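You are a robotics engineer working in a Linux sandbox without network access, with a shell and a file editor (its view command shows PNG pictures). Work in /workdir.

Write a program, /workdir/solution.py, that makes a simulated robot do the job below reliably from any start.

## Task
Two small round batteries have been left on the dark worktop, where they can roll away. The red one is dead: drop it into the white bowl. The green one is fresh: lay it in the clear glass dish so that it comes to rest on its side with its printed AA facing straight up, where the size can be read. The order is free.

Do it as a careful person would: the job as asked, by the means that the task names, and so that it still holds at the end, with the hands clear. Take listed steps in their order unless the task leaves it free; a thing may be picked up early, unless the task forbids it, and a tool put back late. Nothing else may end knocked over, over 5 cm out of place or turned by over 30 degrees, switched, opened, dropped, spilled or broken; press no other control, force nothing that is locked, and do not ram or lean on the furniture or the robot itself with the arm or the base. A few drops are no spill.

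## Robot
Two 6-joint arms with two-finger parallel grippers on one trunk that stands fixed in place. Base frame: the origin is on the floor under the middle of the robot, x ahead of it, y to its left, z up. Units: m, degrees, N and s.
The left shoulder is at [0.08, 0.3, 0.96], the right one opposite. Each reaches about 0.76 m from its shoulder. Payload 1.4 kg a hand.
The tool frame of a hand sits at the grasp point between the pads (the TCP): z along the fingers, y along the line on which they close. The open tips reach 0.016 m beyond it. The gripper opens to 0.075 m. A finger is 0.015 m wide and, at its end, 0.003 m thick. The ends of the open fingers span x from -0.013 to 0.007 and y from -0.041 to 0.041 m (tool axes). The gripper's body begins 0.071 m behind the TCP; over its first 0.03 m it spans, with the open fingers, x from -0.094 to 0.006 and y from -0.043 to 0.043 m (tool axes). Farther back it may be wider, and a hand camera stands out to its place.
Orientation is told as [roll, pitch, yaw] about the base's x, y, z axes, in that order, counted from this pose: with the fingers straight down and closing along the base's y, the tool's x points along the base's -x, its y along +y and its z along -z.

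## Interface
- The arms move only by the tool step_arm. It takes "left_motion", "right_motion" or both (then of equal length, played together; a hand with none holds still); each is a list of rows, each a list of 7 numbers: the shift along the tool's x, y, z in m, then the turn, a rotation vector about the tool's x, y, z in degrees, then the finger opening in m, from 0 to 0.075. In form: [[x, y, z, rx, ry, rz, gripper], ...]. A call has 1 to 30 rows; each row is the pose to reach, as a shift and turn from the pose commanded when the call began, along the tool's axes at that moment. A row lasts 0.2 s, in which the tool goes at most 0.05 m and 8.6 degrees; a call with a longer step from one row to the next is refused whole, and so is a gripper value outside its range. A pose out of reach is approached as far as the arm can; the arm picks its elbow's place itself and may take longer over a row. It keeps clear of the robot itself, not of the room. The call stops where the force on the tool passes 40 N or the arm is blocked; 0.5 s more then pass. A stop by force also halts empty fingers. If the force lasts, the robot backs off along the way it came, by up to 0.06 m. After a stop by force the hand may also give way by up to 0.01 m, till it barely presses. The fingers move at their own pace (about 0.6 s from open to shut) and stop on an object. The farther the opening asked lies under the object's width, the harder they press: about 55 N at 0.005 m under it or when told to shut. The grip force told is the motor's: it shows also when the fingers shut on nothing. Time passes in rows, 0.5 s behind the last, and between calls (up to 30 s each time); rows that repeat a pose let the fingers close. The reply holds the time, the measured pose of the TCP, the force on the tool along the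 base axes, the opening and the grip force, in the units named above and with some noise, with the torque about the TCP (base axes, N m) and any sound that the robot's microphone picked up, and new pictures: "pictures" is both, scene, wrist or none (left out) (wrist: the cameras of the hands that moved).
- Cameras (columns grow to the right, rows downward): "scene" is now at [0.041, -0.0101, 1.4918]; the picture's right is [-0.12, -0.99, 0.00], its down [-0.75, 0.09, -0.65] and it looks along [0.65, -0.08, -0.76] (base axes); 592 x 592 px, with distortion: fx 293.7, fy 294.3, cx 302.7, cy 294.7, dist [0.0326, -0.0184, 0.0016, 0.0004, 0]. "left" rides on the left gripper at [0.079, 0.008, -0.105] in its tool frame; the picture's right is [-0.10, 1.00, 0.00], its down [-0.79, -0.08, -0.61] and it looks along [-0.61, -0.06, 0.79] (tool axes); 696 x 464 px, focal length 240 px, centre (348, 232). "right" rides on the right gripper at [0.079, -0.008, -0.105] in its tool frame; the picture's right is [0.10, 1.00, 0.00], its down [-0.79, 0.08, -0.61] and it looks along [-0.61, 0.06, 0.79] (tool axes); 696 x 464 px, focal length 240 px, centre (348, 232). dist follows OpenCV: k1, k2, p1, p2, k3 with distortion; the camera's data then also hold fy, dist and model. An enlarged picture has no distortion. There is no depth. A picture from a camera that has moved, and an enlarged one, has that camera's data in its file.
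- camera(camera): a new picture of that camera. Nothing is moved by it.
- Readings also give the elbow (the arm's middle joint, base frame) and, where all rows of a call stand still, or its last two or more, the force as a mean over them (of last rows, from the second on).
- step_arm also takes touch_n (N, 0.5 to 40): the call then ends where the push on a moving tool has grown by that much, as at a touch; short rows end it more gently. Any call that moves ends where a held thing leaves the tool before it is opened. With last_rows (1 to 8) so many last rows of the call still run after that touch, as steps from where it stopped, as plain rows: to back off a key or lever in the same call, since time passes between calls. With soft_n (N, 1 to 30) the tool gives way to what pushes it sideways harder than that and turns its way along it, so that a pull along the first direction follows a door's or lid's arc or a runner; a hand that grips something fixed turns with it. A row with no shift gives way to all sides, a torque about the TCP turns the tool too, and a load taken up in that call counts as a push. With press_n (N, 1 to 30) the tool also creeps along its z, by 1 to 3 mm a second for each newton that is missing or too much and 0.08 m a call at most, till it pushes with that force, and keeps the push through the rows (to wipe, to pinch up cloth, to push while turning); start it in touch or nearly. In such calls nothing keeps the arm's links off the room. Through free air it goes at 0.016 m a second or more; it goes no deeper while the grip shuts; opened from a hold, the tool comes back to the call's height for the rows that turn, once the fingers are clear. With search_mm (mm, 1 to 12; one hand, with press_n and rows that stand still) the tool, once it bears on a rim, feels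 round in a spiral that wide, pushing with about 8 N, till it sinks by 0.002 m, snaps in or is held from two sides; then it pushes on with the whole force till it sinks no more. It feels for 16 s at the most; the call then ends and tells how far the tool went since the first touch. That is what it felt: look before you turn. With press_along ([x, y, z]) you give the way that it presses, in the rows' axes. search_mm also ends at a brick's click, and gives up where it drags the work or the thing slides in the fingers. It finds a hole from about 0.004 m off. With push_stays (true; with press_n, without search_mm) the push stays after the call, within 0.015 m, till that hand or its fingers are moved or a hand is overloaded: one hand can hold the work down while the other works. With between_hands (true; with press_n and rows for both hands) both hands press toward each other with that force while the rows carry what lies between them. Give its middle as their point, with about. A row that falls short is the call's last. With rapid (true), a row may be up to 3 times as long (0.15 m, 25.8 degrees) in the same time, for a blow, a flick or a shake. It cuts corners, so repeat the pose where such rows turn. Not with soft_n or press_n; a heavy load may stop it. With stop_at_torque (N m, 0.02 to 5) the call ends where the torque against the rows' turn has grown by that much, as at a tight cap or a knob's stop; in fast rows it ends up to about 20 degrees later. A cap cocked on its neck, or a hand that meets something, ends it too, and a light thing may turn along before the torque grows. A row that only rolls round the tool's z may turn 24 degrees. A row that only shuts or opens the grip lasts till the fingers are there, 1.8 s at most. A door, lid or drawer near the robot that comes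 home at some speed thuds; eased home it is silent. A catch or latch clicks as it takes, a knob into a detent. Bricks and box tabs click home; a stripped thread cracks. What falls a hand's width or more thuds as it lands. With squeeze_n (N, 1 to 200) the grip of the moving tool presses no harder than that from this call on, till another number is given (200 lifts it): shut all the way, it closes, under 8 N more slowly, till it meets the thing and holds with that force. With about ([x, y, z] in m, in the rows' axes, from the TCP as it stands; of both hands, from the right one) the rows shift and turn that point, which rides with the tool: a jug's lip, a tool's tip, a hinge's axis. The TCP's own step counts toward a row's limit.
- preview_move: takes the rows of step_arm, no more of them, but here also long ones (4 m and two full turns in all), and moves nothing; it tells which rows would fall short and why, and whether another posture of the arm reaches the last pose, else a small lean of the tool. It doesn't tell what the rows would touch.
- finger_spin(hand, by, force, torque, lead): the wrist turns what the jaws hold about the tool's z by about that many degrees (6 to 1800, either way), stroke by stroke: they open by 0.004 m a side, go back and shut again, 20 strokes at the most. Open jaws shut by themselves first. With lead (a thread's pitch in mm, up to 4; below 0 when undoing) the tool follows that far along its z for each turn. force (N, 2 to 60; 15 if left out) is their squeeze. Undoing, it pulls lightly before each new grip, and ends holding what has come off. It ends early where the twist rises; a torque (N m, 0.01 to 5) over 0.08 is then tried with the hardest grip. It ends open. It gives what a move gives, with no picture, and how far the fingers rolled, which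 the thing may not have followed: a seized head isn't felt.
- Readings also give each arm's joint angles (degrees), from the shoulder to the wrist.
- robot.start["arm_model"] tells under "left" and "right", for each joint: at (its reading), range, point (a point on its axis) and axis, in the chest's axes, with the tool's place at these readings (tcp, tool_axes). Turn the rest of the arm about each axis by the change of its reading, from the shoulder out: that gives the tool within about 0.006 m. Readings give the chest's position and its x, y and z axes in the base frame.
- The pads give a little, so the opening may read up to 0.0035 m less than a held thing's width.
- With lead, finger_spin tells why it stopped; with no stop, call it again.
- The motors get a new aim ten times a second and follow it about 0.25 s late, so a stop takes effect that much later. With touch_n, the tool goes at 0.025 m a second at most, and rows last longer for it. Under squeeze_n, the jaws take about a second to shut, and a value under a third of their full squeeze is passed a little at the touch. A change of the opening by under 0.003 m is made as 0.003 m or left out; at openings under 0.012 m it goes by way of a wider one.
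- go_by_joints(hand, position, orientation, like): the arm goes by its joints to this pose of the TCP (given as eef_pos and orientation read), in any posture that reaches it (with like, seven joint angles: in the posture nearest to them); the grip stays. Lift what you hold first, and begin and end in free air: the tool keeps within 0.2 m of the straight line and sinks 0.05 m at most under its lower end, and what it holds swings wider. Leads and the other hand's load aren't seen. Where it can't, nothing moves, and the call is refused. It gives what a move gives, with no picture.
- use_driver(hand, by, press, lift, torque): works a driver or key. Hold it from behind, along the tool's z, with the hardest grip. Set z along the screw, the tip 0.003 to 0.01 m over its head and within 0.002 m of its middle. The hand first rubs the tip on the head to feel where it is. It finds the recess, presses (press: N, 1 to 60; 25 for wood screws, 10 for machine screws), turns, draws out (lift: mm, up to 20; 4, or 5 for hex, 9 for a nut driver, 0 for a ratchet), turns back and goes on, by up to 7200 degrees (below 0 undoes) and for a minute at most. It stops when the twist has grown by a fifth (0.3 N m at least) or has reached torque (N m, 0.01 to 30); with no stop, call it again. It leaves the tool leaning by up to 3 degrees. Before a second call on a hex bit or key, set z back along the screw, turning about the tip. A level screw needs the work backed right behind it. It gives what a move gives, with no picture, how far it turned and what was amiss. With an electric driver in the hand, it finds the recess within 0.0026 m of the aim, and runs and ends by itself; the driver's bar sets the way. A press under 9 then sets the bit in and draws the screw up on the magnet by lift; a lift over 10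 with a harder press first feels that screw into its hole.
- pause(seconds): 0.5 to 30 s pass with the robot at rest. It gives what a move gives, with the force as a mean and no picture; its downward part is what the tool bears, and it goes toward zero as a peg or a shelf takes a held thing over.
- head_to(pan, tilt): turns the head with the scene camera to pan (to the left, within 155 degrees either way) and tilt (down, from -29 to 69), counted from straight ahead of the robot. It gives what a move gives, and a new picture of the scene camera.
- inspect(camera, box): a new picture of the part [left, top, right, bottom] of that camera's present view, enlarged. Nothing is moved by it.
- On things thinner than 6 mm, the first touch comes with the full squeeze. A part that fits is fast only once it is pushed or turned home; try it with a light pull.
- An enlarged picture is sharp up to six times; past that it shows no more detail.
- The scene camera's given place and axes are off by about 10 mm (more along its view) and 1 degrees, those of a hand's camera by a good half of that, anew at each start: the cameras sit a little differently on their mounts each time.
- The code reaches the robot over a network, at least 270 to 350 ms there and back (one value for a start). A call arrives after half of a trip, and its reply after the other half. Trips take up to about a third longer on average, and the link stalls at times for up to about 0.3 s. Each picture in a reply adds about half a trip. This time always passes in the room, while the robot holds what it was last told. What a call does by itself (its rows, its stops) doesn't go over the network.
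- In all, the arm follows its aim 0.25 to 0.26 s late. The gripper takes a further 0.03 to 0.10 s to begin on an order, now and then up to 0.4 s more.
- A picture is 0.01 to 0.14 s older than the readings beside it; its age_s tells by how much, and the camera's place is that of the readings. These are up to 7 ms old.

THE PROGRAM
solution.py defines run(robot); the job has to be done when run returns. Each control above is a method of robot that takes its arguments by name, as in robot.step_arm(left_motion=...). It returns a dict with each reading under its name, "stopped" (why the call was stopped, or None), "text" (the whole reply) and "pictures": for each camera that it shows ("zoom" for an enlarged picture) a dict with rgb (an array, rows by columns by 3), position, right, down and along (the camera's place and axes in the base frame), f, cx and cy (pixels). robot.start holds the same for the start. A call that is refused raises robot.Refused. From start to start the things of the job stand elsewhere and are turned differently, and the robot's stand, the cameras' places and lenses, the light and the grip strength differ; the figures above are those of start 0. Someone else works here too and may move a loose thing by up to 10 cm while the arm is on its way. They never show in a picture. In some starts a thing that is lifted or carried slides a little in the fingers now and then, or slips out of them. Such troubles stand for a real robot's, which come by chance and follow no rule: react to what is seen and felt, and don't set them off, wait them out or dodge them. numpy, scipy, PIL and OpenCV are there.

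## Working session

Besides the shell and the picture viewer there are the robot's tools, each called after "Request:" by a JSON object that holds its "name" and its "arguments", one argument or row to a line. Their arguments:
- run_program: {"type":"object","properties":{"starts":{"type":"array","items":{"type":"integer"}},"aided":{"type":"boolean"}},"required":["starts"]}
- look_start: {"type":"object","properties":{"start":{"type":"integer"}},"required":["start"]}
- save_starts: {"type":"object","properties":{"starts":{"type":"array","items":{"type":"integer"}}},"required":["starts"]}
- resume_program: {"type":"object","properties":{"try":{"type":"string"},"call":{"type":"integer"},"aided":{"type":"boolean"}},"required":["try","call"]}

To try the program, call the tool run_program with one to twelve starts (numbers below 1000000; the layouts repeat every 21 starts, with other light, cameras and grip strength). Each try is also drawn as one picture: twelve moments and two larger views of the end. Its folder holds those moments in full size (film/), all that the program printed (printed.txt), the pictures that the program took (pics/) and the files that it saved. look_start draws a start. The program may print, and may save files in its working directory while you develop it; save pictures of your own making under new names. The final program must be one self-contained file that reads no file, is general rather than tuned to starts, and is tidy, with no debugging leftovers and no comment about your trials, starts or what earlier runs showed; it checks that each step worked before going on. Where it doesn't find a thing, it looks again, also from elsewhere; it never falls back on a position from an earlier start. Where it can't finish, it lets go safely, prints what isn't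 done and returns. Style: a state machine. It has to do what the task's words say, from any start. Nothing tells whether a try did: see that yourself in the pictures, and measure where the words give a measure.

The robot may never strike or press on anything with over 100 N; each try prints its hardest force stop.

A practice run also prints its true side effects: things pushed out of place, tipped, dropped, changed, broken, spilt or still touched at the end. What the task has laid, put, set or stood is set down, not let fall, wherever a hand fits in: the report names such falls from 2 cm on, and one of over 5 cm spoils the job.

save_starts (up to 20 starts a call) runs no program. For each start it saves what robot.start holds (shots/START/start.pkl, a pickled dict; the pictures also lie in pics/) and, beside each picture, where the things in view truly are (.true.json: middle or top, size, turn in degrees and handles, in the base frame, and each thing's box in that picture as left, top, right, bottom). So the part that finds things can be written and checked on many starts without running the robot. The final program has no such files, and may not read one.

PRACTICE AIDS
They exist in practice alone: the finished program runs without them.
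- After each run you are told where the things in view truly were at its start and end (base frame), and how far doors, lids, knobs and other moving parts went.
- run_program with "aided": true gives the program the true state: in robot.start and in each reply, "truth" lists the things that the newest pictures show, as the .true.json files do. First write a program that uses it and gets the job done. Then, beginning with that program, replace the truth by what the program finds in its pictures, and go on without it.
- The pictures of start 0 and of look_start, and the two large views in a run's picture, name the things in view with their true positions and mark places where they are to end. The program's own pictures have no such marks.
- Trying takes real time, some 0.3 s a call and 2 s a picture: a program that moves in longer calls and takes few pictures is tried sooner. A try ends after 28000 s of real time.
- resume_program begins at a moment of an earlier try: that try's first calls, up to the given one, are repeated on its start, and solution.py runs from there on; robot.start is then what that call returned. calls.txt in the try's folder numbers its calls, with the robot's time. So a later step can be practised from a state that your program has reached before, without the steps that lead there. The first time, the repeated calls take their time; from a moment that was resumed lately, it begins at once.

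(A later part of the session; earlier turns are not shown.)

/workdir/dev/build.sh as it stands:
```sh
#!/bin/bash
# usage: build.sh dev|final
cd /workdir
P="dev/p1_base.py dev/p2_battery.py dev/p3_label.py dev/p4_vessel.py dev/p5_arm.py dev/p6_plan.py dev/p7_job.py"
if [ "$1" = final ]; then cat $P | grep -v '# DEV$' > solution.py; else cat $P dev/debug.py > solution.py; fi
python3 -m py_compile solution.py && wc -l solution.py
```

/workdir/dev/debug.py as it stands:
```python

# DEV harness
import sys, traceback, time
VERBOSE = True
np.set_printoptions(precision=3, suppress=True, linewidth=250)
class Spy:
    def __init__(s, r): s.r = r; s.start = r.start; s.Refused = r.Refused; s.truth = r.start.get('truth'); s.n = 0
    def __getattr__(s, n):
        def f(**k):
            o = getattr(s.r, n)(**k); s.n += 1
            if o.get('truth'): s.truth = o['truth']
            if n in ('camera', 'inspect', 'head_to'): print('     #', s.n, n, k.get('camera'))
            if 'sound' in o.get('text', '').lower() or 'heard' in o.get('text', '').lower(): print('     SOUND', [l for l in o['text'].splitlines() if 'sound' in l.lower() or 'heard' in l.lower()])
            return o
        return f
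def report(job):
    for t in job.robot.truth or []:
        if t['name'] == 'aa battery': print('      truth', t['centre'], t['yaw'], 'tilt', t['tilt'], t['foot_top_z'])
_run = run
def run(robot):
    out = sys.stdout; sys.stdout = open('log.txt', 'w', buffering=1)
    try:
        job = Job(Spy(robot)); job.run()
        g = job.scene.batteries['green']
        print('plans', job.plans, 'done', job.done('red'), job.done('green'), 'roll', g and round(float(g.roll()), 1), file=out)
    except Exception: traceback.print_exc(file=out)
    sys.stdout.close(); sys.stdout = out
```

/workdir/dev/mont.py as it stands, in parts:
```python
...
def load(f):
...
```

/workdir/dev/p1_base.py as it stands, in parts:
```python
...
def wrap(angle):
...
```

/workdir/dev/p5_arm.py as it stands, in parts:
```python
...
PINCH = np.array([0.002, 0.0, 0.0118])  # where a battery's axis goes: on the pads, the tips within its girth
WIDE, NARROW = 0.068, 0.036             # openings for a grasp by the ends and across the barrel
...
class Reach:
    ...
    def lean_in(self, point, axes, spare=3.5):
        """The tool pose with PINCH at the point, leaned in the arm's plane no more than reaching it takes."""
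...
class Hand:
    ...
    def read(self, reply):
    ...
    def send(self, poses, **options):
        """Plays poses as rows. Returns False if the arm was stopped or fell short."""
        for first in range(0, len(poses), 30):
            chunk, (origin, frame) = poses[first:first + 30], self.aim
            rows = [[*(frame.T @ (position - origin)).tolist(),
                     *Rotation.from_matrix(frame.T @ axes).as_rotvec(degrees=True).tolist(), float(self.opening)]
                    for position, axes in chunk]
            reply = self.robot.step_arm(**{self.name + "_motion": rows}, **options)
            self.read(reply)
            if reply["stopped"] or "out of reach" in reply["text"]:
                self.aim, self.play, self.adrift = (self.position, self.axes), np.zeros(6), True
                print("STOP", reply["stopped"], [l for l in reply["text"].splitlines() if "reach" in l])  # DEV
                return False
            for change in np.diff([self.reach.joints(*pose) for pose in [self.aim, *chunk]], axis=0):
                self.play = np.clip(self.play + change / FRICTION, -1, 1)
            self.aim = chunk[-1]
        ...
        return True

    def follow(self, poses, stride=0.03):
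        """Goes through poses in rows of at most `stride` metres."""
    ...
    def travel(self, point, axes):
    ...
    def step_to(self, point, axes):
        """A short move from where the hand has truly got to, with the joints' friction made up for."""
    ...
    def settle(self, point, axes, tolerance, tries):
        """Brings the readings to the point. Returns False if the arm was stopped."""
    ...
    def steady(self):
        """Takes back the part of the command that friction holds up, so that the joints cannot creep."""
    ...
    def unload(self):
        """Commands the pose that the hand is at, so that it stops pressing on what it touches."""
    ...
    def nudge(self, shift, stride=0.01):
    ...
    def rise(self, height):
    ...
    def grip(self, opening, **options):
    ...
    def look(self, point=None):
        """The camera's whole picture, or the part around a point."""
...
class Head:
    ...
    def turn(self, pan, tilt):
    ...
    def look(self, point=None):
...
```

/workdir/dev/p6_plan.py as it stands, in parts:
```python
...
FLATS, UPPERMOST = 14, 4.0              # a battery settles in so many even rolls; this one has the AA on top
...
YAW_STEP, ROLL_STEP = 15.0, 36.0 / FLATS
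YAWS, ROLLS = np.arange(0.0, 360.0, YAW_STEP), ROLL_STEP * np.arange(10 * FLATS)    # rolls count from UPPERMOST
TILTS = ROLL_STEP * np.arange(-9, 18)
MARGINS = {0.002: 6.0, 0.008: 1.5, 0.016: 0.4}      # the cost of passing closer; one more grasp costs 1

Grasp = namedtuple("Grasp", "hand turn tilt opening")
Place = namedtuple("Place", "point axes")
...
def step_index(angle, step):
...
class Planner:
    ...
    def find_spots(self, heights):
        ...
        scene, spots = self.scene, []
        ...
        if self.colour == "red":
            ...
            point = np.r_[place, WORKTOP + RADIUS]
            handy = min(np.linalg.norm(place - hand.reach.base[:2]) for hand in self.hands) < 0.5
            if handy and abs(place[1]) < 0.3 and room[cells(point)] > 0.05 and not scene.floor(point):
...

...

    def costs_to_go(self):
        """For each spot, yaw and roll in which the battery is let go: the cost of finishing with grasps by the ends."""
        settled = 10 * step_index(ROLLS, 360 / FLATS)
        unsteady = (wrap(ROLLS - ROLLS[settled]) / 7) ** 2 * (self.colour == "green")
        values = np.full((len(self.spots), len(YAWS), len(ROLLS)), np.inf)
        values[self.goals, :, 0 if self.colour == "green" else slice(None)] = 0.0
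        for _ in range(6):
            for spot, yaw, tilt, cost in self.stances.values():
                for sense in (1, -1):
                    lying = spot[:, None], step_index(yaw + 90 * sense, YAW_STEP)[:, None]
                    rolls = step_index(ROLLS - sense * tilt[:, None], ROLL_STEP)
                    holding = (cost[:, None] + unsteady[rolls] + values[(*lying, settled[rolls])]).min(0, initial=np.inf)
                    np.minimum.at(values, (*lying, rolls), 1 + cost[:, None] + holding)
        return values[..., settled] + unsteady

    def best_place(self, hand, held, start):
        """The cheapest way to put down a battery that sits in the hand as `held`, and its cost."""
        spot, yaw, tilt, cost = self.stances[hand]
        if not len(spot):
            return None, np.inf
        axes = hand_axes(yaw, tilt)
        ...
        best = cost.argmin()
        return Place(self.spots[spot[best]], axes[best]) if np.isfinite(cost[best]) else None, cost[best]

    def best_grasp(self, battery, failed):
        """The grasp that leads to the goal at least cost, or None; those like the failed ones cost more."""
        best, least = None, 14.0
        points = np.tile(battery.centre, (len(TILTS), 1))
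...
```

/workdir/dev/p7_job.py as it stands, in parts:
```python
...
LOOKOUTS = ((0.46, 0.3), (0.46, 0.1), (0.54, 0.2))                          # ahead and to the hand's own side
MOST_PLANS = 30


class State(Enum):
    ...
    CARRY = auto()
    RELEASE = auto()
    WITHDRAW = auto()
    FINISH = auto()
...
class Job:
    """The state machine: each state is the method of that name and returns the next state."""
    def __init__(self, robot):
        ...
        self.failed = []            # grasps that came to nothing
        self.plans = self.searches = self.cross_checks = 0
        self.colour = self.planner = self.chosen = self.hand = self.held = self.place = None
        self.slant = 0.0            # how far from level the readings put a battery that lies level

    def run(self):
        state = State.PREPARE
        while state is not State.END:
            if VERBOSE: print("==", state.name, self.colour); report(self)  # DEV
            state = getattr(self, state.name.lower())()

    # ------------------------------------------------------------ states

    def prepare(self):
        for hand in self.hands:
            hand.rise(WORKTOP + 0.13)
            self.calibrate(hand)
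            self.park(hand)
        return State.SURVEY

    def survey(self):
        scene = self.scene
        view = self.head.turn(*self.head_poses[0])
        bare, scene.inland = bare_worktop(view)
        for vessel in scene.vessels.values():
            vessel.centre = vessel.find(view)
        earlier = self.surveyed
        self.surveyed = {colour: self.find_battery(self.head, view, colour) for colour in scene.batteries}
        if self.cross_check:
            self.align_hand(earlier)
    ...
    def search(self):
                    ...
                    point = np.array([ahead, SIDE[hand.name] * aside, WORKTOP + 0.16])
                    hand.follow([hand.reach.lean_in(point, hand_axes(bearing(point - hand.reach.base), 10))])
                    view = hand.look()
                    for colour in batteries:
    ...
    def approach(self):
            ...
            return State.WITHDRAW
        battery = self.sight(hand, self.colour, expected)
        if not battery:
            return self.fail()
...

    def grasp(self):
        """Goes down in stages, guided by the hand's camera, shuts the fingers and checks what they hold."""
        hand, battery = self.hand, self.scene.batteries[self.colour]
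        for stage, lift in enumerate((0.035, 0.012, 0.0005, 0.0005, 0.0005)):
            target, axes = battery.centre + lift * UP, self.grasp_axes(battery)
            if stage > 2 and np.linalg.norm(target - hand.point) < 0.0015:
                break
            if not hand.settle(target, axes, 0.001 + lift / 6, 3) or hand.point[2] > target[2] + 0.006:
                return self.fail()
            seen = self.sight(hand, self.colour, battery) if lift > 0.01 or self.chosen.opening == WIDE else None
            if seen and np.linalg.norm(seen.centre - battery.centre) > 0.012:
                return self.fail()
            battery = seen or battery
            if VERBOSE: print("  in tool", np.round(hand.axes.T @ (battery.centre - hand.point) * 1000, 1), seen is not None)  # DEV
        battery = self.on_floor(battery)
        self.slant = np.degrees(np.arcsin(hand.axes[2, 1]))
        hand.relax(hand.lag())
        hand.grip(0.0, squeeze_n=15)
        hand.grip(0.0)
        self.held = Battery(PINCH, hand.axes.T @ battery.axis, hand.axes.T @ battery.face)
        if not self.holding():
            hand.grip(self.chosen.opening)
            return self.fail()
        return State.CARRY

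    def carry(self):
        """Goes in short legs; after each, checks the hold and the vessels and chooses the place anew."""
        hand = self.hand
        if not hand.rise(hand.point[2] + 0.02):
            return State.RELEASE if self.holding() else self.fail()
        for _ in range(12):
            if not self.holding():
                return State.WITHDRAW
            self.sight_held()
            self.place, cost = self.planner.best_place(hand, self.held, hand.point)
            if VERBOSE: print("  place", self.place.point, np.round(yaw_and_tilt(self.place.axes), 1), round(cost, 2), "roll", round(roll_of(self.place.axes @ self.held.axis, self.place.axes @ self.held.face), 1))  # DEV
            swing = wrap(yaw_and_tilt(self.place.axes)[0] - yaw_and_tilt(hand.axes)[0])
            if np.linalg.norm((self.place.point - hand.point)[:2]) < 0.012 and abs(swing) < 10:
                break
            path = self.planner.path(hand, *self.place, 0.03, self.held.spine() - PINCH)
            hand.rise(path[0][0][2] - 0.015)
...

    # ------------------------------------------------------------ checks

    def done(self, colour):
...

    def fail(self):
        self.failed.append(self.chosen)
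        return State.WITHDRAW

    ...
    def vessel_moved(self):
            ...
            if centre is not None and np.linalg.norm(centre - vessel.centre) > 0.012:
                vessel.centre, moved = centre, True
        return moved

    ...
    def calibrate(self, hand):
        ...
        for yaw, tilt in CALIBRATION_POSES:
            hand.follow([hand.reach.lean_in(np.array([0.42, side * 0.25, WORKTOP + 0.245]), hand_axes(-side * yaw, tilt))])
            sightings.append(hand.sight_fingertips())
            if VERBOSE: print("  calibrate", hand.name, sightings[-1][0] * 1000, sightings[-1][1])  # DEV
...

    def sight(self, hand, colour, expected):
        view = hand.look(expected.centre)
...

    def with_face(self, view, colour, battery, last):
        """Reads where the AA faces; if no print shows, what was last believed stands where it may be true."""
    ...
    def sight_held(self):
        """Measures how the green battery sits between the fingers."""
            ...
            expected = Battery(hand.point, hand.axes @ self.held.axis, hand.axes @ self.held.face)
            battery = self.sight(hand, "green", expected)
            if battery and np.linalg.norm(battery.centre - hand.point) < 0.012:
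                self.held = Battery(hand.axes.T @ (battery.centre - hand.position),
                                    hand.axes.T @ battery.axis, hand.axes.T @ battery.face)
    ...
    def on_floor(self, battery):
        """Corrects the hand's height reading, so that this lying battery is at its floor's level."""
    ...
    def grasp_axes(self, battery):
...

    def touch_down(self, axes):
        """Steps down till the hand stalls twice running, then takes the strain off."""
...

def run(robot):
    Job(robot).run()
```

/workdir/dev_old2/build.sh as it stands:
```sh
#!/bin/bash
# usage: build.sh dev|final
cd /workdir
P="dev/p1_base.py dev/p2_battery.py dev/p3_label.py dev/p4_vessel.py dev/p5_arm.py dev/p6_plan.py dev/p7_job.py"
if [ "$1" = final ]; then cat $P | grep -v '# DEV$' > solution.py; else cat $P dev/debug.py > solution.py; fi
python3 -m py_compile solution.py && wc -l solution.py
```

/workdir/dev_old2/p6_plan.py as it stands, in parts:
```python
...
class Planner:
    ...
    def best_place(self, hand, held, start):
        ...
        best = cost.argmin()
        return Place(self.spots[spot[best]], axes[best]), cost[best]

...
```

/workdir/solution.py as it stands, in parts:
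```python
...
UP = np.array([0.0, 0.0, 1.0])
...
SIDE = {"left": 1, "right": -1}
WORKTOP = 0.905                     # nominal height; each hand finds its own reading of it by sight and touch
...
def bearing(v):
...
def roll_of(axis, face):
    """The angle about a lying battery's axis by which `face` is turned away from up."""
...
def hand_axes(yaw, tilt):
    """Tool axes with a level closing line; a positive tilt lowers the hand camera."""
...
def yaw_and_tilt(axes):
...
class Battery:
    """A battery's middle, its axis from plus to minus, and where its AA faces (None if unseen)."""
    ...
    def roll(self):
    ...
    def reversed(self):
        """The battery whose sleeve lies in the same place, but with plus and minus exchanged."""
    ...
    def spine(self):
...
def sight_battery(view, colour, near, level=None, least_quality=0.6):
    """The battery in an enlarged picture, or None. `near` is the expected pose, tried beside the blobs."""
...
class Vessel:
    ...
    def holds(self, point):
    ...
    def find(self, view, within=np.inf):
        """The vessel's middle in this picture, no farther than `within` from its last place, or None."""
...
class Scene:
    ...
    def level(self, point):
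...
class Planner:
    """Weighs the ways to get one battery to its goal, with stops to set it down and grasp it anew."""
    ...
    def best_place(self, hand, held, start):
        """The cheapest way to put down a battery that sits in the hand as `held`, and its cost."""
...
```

```bash
cd /workdir; python3 - <<'E'
import json,glob
for s in (2,7,9,14,15,20):
    T=json.load(open(glob.glob(f'/workdir/shots/{s}/pics/*scene.true.json')[0]))['things']
    print(s,[(t['name'][:9],t['centre'][:2],t.get('yaw')) for t in T if t['name'] in('aa battery','glass dish','white breakfast bowl','cutlery drawer') and 'centre' in t],[t['handles'] for t in T if t['name']=='cutlery drawer'])
E
python3 dev/mont.py 2 1 0.7 shots/14/pics/*scene.png shots/15/pics/*scene.png
```

```text
2 [('aa batter', [0.412, 0.035], -164.0), ('aa batter', [0.469, 0.132], 50.0), ('glass dis', [0.479, -0.196], 81.0), ('white bre', [0.629, 0.217], -96.0), ('cutlery d', [0.618, 0.035], None)] [[[0.357, 0.035, 0.801]]]
7 [('aa batter', [0.443, 0.059], -74.0), ('aa batter', [0.553, 0.098], -38.0), ('white bre', [0.467, 0.279], 97.0), ('glass dis', [0.449, -0.135], 30.0), ('cutlery d', [0.618, 0.035], None)] [[[0.357, 0.035, 0.801]]]
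9 [('aa batter', [0.463, 0.005], -35.0), ('aa batter', [0.586, -0.009], 119.0), ('glass dis', [0.483, -0.25], 150.0), ('white bre', [0.483, 0.195], 145.0), ('cutlery d', [0.618, -0.015], None)] [[[0.357, -0.015, 0.801]]]
14 [('aa batter', [0.517, -0.068], -45.0), ('aa batter', [0.588, -0.081], 18.0), ('glass dis', [0.602, -0.292], -7.0), ('white bre', [0.572, 0.135], -82.0), ('cutlery d', [0.718, -0.115], None)] [[[0.457, -0.115, 0.801]]]
15 [('aa batter', [0.563, -0.008], -83.0), ('aa batter', [0.501, 0.075], 142.0), ('white bre', [0.539, 0.29], -139.0), ('glass dis', [0.635, -0.268], -22.0), ('cutlery d', [0.718, -0.015], None)] [[[0.457, -0.015, 0.801]]]
20 [('aa batter', [0.583, -0.062], -151.0), ('aa batter', [0.515, -0.019], -45.0), ('glass dis', [0.439, -0.204], 113.0), ('white bre', [0.537, 0.242], -25.0)] []
```

View /workdir/pics/a.png

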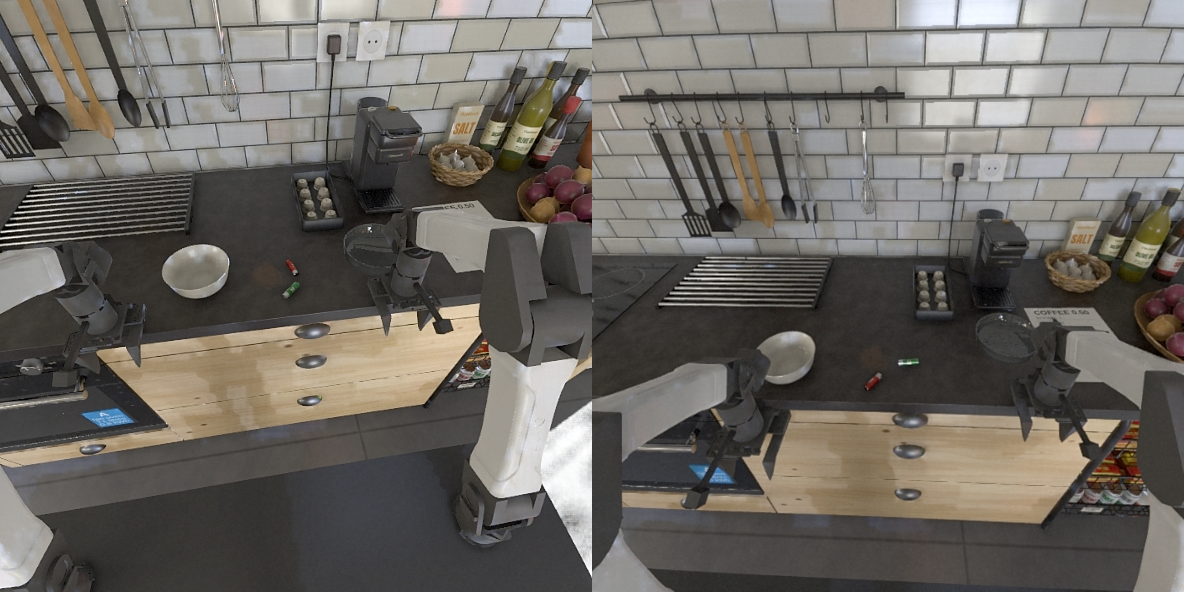

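```bash
cd /workdir; python3 - <<'E'
def sub(path, old, new):
    s=open(path).read(); assert s.count(old)==1,(path,old,s.count(old)); open(path,'w').write(s.replace(old,new))
sub('dev/p6_plan.py',"for hand in self.hands) < 0.5","for hand in self.hands) < 0.57")
sub('dev/p6_plan.py','''        unsteady = (wrap(ROLLS - ROLLS[settled]) / 7) ** 2 * (self.colour == "green")
''','''        miss = np.abs(wrap(ROLLS - ROLLS[settled])) * (self.colour == "green")
        unsteady = np.where(miss < 11, (miss / 7) ** 2, np.inf)
''')
E
dev/build.sh dev; python3 dev/plan_test.py
```

```text
1232 solution.py
0 42 0.8s r:lE 15(0.0)>15*r43(0.4) | g:rE 44(0.2)>8*r7(1.1)
1 44 0.8s r:lA 44(0.2)>15*r43(0.5) | g:rE 41(0.2)>3*r4(0.3)
2 17 0.4s r:lE 15(0.0)>39*r20(0.8) | g:rE 18(0.1)>31*r30(1.8) | g:rE 10(0.0)>36*r4(0.2)
3 34 0.8s r:lA 31(2.2)>15*r43(0.4) | g:lE 8(0.0)>44[0.46 0.04]r7(1.6) | g:rE 23(0.0)>23*r4(0.1)
4 30 0.7s r:lA 15(0.0)>33*r43(0.4) | g:rE 33(0.6)>44*r33(2.2) | g:rE 10(0.0)>36*r4(0.2)
5 62 1.1s r:lE 15(0.0)>15*r43(0.4) | g:lE 21(0.0)>33[0.5  0.04]r30(1.5) | g:rE 39(0.2)>13*r4(0.1)
6 49 1.6s r:rA 44(0.2)>44[ 0.42 -0.08]r43(2.2) | r:lE 26(0.1)>15*r45(0.5) | g:rE 15(0.0)>28[ 0.42 -0.08]r30(1.4) | g:rE 5(0.0)>31*r4(0.3)
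7 21 0.4s r:lA 23(0.4)>15*r43(0.4) | g:rE 41(0.2)>3*r4(0.3)
8 56 1.4s r:lA 18(0.0)>15*r43(0.4) | g:rE 36(0.1)>44[ 0.42 -0.04]r35(2.2) | g:rE 8(0.0)>33*r4(0.3)
9 27 0.5s r:lA 44(0.7)>15*r43(0.4) | g:rE 41(0.2)>3*r4(0.3)
10 56 1.4s r:lA 15(0.0)>15*r43(0.4) | g:rE 41(0.2)>3*r4(0.3)
11 64 1.7s r:lE 21(0.1)>15*r38(0.4) | g:rE 44(0.2)>28[0.42 0.  ]r58(2.6) | g:lE -15(0.5)>36*r4(0.3)
12 49 1.3s r:lE 21(0.0)>15*r38(0.4) | g:lE 5(0.5)>18[0.42 0.  ]r30(1.4) | g:rE 36(0.1)>10*r4(0.2)
13 66 2.2s r:lA 33(0.0)>15*r43(0.5) | g:lE 31(0.0)>18[0.5  0.08]r30(1.4) | g:rE 36(0.1)>10*r4(0.2)
14 18 0.3s r:rA 36(0.1)>36[0.54 0.  ]r43(4.4) | r:lE 33(2.2)>28*r61(0.4) | g:rE 39(0.1)>26[ 0.58 -0.12]r30(2.2) | g:rE 44(0.2)>21*r7(0.9)
15 21 0.2s r:lA 15(0.0)>18*r43(0.4) | g:rE 36(0.1)>23[ 0.54 -0.08]r30(3.2) | g:rE 44(0.2)>18[ 0.54 -0.12]r4(1.6) | g:rE 36(0.1)>36*r4(0.3)
16 48 1.3s r:lA 23(0.0)>18*r43(0.4) | g:lE 13(0.0)>26[0.46 0.08]r30(1.4) | g:rE 36(0.1)>10*r4(0.1)
17 30 0.9s r:lE 28(0.0)>15*r30(0.4) | g:rE 31(0.1)>18[ 0.5  -0.04]r30(1.3) | g:rE 39(0.1)>13*r4(0.1)
18 28 0.9s r:rA 36(0.1)>36[0.46 0.08]r43(1.8) | r:lE 33(0.0)>18*r40(0.4) | g:rE 18(0.0)>31[ 0.5  -0.12]r30(1.5) | g:rE 10(0.0)>36*r4(0.3)
19 41 1.2s r:lE 21(0.0)>15*r48(0.4) | g:lE 26(0.1)>13[0.46 0.04]r30(1.4) | g:rE 36(0.1)>10*r4(0.1)
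20 34 1.0s r:lA 28(0.0)>18*r43(0.5) | green NO GRASP
```

```bash
cd /workdir; python3 - <<'E'
s=open('dev/p6_plan.py').read()
a=s.index('    def costs_to_go'); b=s.index('    def best_place')
s=s[:a]+'''    def costs_to_go(self):
        """For each spot, yaw and roll in which the battery is let go: the cost of finishing with grasps by the ends."""
        flats = ROLLS[::10]
        misses = wrap(ROLLS - flats[:, None])
        chances = stats.norm.cdf(misses + 180 / FLATS, scale=5) - stats.norm.cdf(misses - 180 / FLATS, scale=5)
        unsteady = (np.abs(misses).min(0) / 10) ** 2 * (self.colour == "green")
        resting = np.full((len(self.spots), len(YAWS), FLATS), HOPELESS)
        resting[self.goals, :, 0 if self.colour == "green" else slice(None)] = 0.0
        for _ in range(6):
            letting_go = resting @ chances + unsteady
            for spot, yaw, tilt, cost in self.stances.values():
                for sense in (1, -1):
                    lying = spot[:, None], step_index(yaw + 90 * sense, YAW_STEP)[:, None]
                    rolls = step_index(ROLLS - sense * tilt[:, None], ROLL_STEP)
                    holding = (cost[:, None] + letting_go[(*lying, rolls)]).min(0, initial=HOPELESS)
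                    taken = step_index(flats + sense * tilt[:, None], ROLL_STEP)
                    np.minimum.at(resting, (*lying, np.arange(FLATS)), 1 + cost[:, None] + holding[taken])
        return resting @ chances + unsteady

'''+s[b:]
s=s.replace('''MARGINS = {0.002: 6.0, 0.008: 1.5, 0.016: 0.4}      # the cost of passing closer; one more grasp costs 1
''','''MARGINS = {0.002: 6.0, 0.008: 1.5, 0.016: 0.4}      # the cost of passing closer; one more grasp costs 1
HOPELESS = 16.0
''')
s=s.replace("best, least = None, 14.0","best, least = None, HOPELESS")
s=s.replace("return Place(self.spots[spot[best]], axes[best]) if np.isfinite(cost[best]) else None, cost[best]","return Place(self.spots[spot[best]], axes[best]), cost[best]")
open('dev/p6_plan.py','w').write(s)
E
dev/build.sh dev; python3 dev/plan_test.py
```

```text
1236 solution.py
0 42 0.5s r:lE 15(0.0)>15*r43(0.4) | g:rE 44(0.2)>10*r10(1.0)
1 44 0.6s r:lA 44(0.2)>15*r43(0.5) | g:rE 41(0.2)>3*r4(0.3)
2 17 0.2s r:lE 15(0.0)>39*r20(0.8) | g:rE 18(0.1)>31*r30(1.8) | g:rE 10(0.0)>36*r4(0.2)
3 34 0.4s r:lA 31(2.2)>15*r43(0.4) | g:lE 8(0.0)>44[0.46 0.04]r7(1.6) | g:rE 23(0.0)>23*r4(0.1)
4 30 0.3s r:lA 15(0.0)>33*r43(0.4) | g:rE 33(0.6)>44*r33(2.2) | g:rE 10(0.0)>36*r4(0.2)
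5 62 0.8s r:lE 15(0.0)>15*r43(0.4) | g:lE 21(0.0)>33[0.5  0.04]r30(1.5) | g:rE 39(0.2)>13*r4(0.1)
6 49 0.7s r:rA 44(0.2)>44[ 0.42 -0.08]r43(2.2) | r:lE 26(0.1)>15*r45(0.5) | g:rE 15(0.0)>28[ 0.42 -0.08]r30(1.4) | g:rE 5(0.0)>31*r4(0.3)
7 21 0.2s r:lA 23(0.4)>15*r43(0.4) | g:rE 41(0.2)>3*r4(0.3)
8 56 0.8s r:lA 18(0.0)>15*r43(0.4) | g:rE 36(0.1)>44[ 0.42 -0.04]r35(2.0) | g:rE 8(0.0)>33*r4(0.3)
9 27 0.3s r:lA 44(0.7)>15*r43(0.4) | g:rE 41(0.2)>3*r4(0.3)
10 56 0.9s r:lA 15(0.0)>15*r43(0.4) | g:rE 41(0.2)>3*r4(0.3)
11 64 1.0s r:lE 21(0.1)>15*r38(0.4) | g:rE 44(0.2)>28[0.42 0.04]r58(2.5) | g:lE -13(0.4)>36*r7(0.4)
12 49 0.6s r:lE 21(0.0)>15*r38(0.4) | g:lE 5(0.5)>18[0.42 0.  ]r30(1.5) | g:rE 36(0.1)>10*r4(0.2)
13 66 0.9s r:lA 33(0.0)>15*r43(0.5) | g:lE 31(0.0)>18[0.5  0.08]r30(1.4) | g:rE 36(0.1)>10*r4(0.2)
14 18 0.2s r:rA 36(0.1)>36[0.54 0.  ]r43(4.4) | r:lE 33(2.2)>28*r61(0.4) | g:rE 39(0.1)>26[ 0.58 -0.12]r30(2.3) | g:rE 44(0.2)>21*r7(0.9)
15 21 0.2s r:lA 15(0.0)>18*r43(0.4) | g:rE 36(0.1)>23[ 0.54 -0.08]r30(3.3) | g:rE 44(0.2)>18[ 0.54 -0.12]r4(1.7) | g:rE 36(0.1)>36*r4(0.3)
16 48 0.6s r:lA 23(0.0)>18*r43(0.4) | g:lE 13(0.0)>26[0.46 0.08]r30(1.5) | g:rE 36(0.1)>10*r4(0.2)
17 30 0.3s r:lE 28(0.0)>15*r30(0.4) | g:rE 44(0.3)>13*r12(1.0)
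18 28 0.3s r:rA 36(0.1)>36[0.46 0.08]r43(1.8) | r:lE 33(0.0)>18*r40(0.4) | g:rE 18(0.0)>31[ 0.5  -0.12]r30(1.5) | g:rE 10(0.0)>36*r4(0.3)
19 41 0.4s r:lE 21(0.0)>15*r48(0.4) | g:lE 26(0.1)>13[0.46 0.04]r30(1.4) | g:rE 36(0.1)>10*r4(0.1)
20 34 0.4s r:lA 28(0.0)>18*r43(0.5) | g:rA 31(0.5)>31[ 0.5  -0.04]r43(3.6) | g:rE 44(0.3)>-5*r7(0.9)
```

```bash
cd /workdir; python3 - <<'E'
P='dev/p7_job.py'
def sub(old, new, path=P):
    s=open(path).read(); assert s.count(old)==1,(path,old,s.count(old)); open(path,'w').write(s.replace(old,new))
def between(a,b,new,path=P):
    s=open(path).read(); i=s.index(a); j=s.index(b,i); open(path,'w').write(s[:i]+new+s[j:])
sub("MOST_PLANS = 30\n","MOST_PLANS, MOST_TROUBLES = 36, 6\n")
sub("    RELEASE = auto()\n","    BACK_OFF = auto()\n    RELEASE = auto()\n")
sub('''        self.plans = self.searches = self.cross_checks = 0
        self.colour = self.planner = self.chosen = self.hand = self.held = self.place = None
''','''        self.plans = self.searches = self.cross_checks = self.setbacks = self.troubles = 0
        self.colour = self.planner = self.chosen = self.hand = self.held = self.origin = self.place = None
''')
between("    def run(self):","    # ------------------------------------------------------------ states",'''    def run(self):
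        state = State.PREPARE
        while state is not State.END:
            if VERBOSE: print("==", state.name, self.colour); report(self)  # DEV
            try:
                state = getattr(self, state.name.lower())()
            except (self.robot.Refused, ArithmeticError, IndexError, ValueError, cv2.error) as trouble:
                print(f"Trouble in state {state.name}: {trouble}")
                traceback.print_exc(file=sys.stdout); note("TROUBLE", state.name, trouble)  # DEV
                state = self.after_trouble(state)
        if not self.done("red"):
            print("Not done: the red battery was not seen lying in the white bowl.")
        if not self.done("green"):
            print("Not done: the green battery was not seen lying in the glass dish with its AA up.")

    def after_trouble(self, state):
        self.troubles += 1
        if state is State.FINISH:
            return State.END
        if self.troubles > MOST_TROUBLES:
            return State.FINISH
        return State.BACK_OFF if self.held else State.WITHDRAW

''')
sub('''                    hand.follow([hand.reach.lean_in(point, hand_axes(bearing(point - hand.reach.base), 10))])
''','''                    hand.travel(point, hand_axes(bearing(point - hand.reach.base), 10))
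''')
sub('''            hand.follow([hand.reach.lean_in(np.array([0.42, side * 0.25, WORKTOP + 0.245]), hand_axes(-side * yaw, tilt))])
''','''            hand.travel(np.array([0.42, side * 0.25, WORKTOP + 0.245]), hand_axes(-side * yaw, tilt))
''')
sub("        battery = self.sight(hand, self.colour, expected)\n","        battery = self.sight(expected)\n")
between("    def grasp(self):","    # ------------------------------------------------------------ checks",'''    def grasp(self):
        """Goes down in stages, guided by the hand's camera, shuts the fingers and checks what they hold."""
        hand, battery = self.hand, self.scene.batteries[self.colour]
        for stage, lift in enumerate((0.035, 0.012, 0.0005, 0.0005, 0.0005)):
            target, axes = battery.centre + lift * UP, self.grasp_axes(battery)
            if stage > 2 and np.linalg.norm(target - hand.point) < 0.0015:
                break
            if not hand.settle(target, axes, 0.001 + lift / 6, 3) or hand.point[2] > target[2] + 0.006:
                return self.fail()
            seen = self.track(battery) if lift > 0.01 or self.chosen.opening == WIDE else None
            if seen and (np.linalg.norm(seen.centre - battery.centre) > 0.012 or seen.axis @ battery.axis < 0.95):
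                return self.fail()
            battery = seen or battery
            if VERBOSE: print("  in tool", np.round(hand.axes.T @ (battery.centre - hand.point) * 1000, 1), seen is not None)  # DEV
        battery = self.on_floor(battery)
        self.slant = np.degrees(np.arcsin(hand.axes[2, 1]))
        hand.steady()
        hand.grip(0.0, squeeze_n=15)
        hand.grip(0.0)
        if not self.holding():
            hand.grip(self.chosen.opening)
            return self.fail()
        self.held = Battery(PINCH, hand.axes.T @ battery.axis, hand.axes.T @ battery.face)
        self.origin = self.place = Place(battery.centre, hand_axes(*yaw_and_tilt(hand.axes)))
        self.setbacks = 0
        return State.CARRY

    def carry(self):
        """Goes in short legs; after each, checks the hold and the vessels and chooses the place anew."""
        hand = self.hand
        hand.rise(hand.point[2] + 0.02)
        for _ in range(12):
            if not self.holding():
                note("LOST in carry")  # DEV
                return State.WITHDRAW
            self.sight_held()
            self.place, cost = self.planner.best_place(hand, self.held, hand.point)
            if cost >= HOPELESS:
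                break
            if VERBOSE: print("  place", self.place.point, np.round(yaw_and_tilt(self.place.axes), 1), round(cost, 2), "roll", round(roll_of(self.place.axes @ self.held.axis, self.place.axes @ self.held.face), 1))  # DEV
            swing = wrap(np.subtract(yaw_and_tilt(self.place.axes), yaw_and_tilt(hand.axes)))
            if np.linalg.norm((self.place.point - hand.point)[:2]) < 0.012 and np.abs(swing).max() < 10:
                return State.RELEASE
            path = self.planner.path(hand, *self.place, 0.03, self.held.spine() - PINCH)
            hand.rise(path[0][0][2] - 0.015)
            hand.follow(path if len(path) < 13 else path[:8], stride=0.02)
            if self.vessel_moved():
                self.planner = Planner(self.scene, self.hands, self.colour)
        return State.BACK_OFF

    def back_off(self):
        """Returns to above where the battery was taken: to look at the vessels afresh, or at last to put it back."""
        self.setbacks += 1
        note("BACK_OFF")  # DEV
        self.hand.rise(WORKTOP + 0.085)
        self.hand.travel(np.r_[self.origin.point[:2], WORKTOP + 0.085], self.origin.axes)
        if self.setbacks > 2:
            self.place = self.origin
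            return State.RELEASE
        self.vessel_moved()
        self.planner = Planner(self.scene, self.hands, self.colour)
        return State.CARRY

    def release(self):
        """Lowers the battery till it lies on the floor (in the bowl, till just above it) and lets go."""
        hand, (point, axes) = self.hand, self.place
        if VERBOSE: hand_check(self)  # DEV
        if self.chosen.opening == WIDE:
            axes = turn(np.cross(axes[:, 1], UP), self.slant) @ axes
        if self.scene.vessels["red"].holds(point):
            hand.settle(point + 0.012 * UP, axes, 0.004, 2)
            arrived = hand.settle(point, axes, 0.003, 2) and hand.point[2] < point[2] + 0.01
        else:
            hand.settle(point + 0.024 * UP, axes, 0.003, 2)
            hand.step_to(point + 0.012 * UP, axes)
            arrived = self.touch_down(point[2])
        if not self.holding():
            note("LOST in release")  # DEV
            return State.WITHDRAW
        if not arrived and self.place is not self.origin:
            return State.BACK_OFF
        self.scene.batteries[self.colour] = Battery(hand.point, hand.axes @ self.held.axis, hand.axes @ self.held.face)
        if VERBOSE: self.track(self.scene.batteries[self.colour]); report(self)  # DEV
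        hand.grip(hand.width + 0.014)
        if VERBOSE: self.track(self.scene.batteries[self.colour]); report(self)  # DEV
        self.legible = False
        self.failed.clear()
        return State.WITHDRAW

    def withdraw(self):
        self.held = None
        for hand in self.hands:
            self.park(hand)
        return State.SURVEY

    def finish(self):
        """Sets down what is still held and clears the hands."""
        if self.held:
            self.touch_down(self.scene.level(self.hand.point))
            self.hand.grip(self.hand.width + 0.014)
        for hand in self.hands:
            self.park(hand)
        return State.END

''')
sub('''    def fail(self):
''','''    def fail(self):
        note("FAIL", self.colour, sys._getframe(1).f_code.co_name, sys._getframe(1).f_lineno)  # DEV
''')
sub('''                vessel.centre, moved = centre, True
''','''                note("MOVED", vessel.name, vessel.centre, centre)  # DEV
                vessel.centre, moved = centre, True
''')
between("    def sight(self, hand","    def with_face",'''    def sight(self, expected):
        view = self.hand.look(expected.centre)
        battery = sight_battery(view, self.colour, expected)
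        return battery and self.with_face(view, self.colour, battery, expected)

    def track(self, expected):
        """A new sighting of a battery whose ends are known; None unless its outline shows clearly."""
        view = self.hand.look(expected.centre)
        battery = sight_battery(view, self.colour, expected, least_quality=0.7)
        if battery and battery.axis @ expected.axis < 0:
            note("flip")  # DEV
            battery = battery.reversed()
        return battery and self.with_face(view, self.colour, battery, expected)

''')
sub('''            battery = self.sight(hand, "green", expected)
            if battery and np.linalg.norm(battery.centre - hand.point) < 0.012:
''','''            battery = self.track(expected)
            if battery and np.linalg.norm(battery.centre - hand.point) < 0.012:
''')
between("    def touch_down(self","def run(robot):",'''    def touch_down(self, level):
        """Sinks in small steps till the hand stalls. If that is near `level`, beds the battery and returns True.

        It is pressed home in a slack grip, so that it lies along its whole length and the fingers leave it still.
        """
        hand, stalls = self.hand, 0
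        for _ in range(20 + int((hand.point[2] - level) / 0.0025)):
            height = hand.point[2]
            moving = hand.nudge(-0.0025 * UP)
            stalls = stalls + 1 if height - hand.point[2] < 0.0007 else 0
            if not moving or stalls >= (2 if hand.point[2] < level + 0.005 else 5):
                break
        if VERBOSE: print("  touched at", round((hand.point[2] - level) * 1000, 1), stalls)  # DEV
        if hand.point[2] > level + 0.014 or not self.holding():
            return False
        hand.grip(0.0, squeeze_n=1)
        hand.nudge(-0.003 * UP)
        hand.unload()
        hand.grip(0.0)
        return True

    def park(self, hand):
        side = SIDE[hand.name]
        point = np.array([0.27, side * 0.46, WORKTOP + 0.195])
        if np.linalg.norm(hand.point - point) > 0.04:
            hand.rise(WORKTOP + 0.12)
            hand.opening = WIDE
            hand.travel(point, hand_axes(side * 40, 25))


''')
open('dev/debug.py','w').write('''

# DEV harness
import sys, traceback, time
VERBOSE = True
NOTES = []
np.set_printoptions(precision=3, suppress=True, linewidth=250)
def note(*a):
    print('NOTE', *a); NOTES.append(' '.join(map(str, a)))
class Spy:
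    def __init__(s, r): s.r = r; s.start = r.start; s.Refused = r.Refused; s.truth = r.start.get('truth'); s.n = 0
    def __getattr__(s, n):
        def f(**k):
            o = getattr(s.r, n)(**k); s.n += 1
            if o.get('truth'): s.truth = o['truth']
            if n in ('camera', 'inspect', 'head_to'): print('     #', s.n, n, k.get('camera'))
            if 'sound' in o.get('text', '').lower() or 'heard' in o.get('text', '').lower(): print('     SOUND', [l for l in o['text'].splitlines() if 'sound' in l.lower() or 'heard' in l.lower()])
            return o
        return f
def report(job):
    for t in job.robot.truth or []:
        if t['name'] == 'aa battery': print('      truth', t['centre'], t['yaw'], 'tilt', t['tilt'], t['foot_top_z'])
        if t['name'] in ('glass dish', 'white breakfast bowl') and 'centre' in t: print('      tv', t['name'], t['centre'])
def hand_check(job):
    v = job.scene.vessels[job.colour]
    if v.holds(job.place.point):
        print('   hand check', v.centre); v.find(job.hand.look(), 0.13)
_run = run
def run(robot):
    out = sys.stdout; sys.stdout = open('log.txt', 'w', buffering=1)
    try:
        job = Job(Spy(robot)); job.run()
        g = job.scene.batteries['green']
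        print('calls', job.robot.n, 'plans', job.plans, 'done', job.done('red'), job.done('green'), 'roll', g and round(float(g.roll()), 1), NOTES, file=out)
    except Exception: traceback.print_exc(file=out)
    sys.stdout.close(); sys.stdout = out
''')
sub('''                print("STOP", reply["stopped"], [l for l in reply["text"].splitlines() if "reach" in l])  # DEV''','''                note("STOP", reply["stopped"], [l[-60:] for l in reply["text"].splitlines() if "reach" in l])  # DEV''','dev/p5_arm.py')
E
dev/build.sh dev; python3 -c "
import pickle;s=pickle.load(open('shots/0/start.pkl','rb'));print([k for k in s if 'joint' in k], s['left_joint angles'])"; python3 -m pyflakes solution.py 2>&1 | head
```

```text
1303 solution.py
['left_joint angles', 'right_joint angles'] [0.0, 7.9, 0.0, 118.3, 53.5, 89.6, -0.3]
python3.13: No module named pyflakes
```

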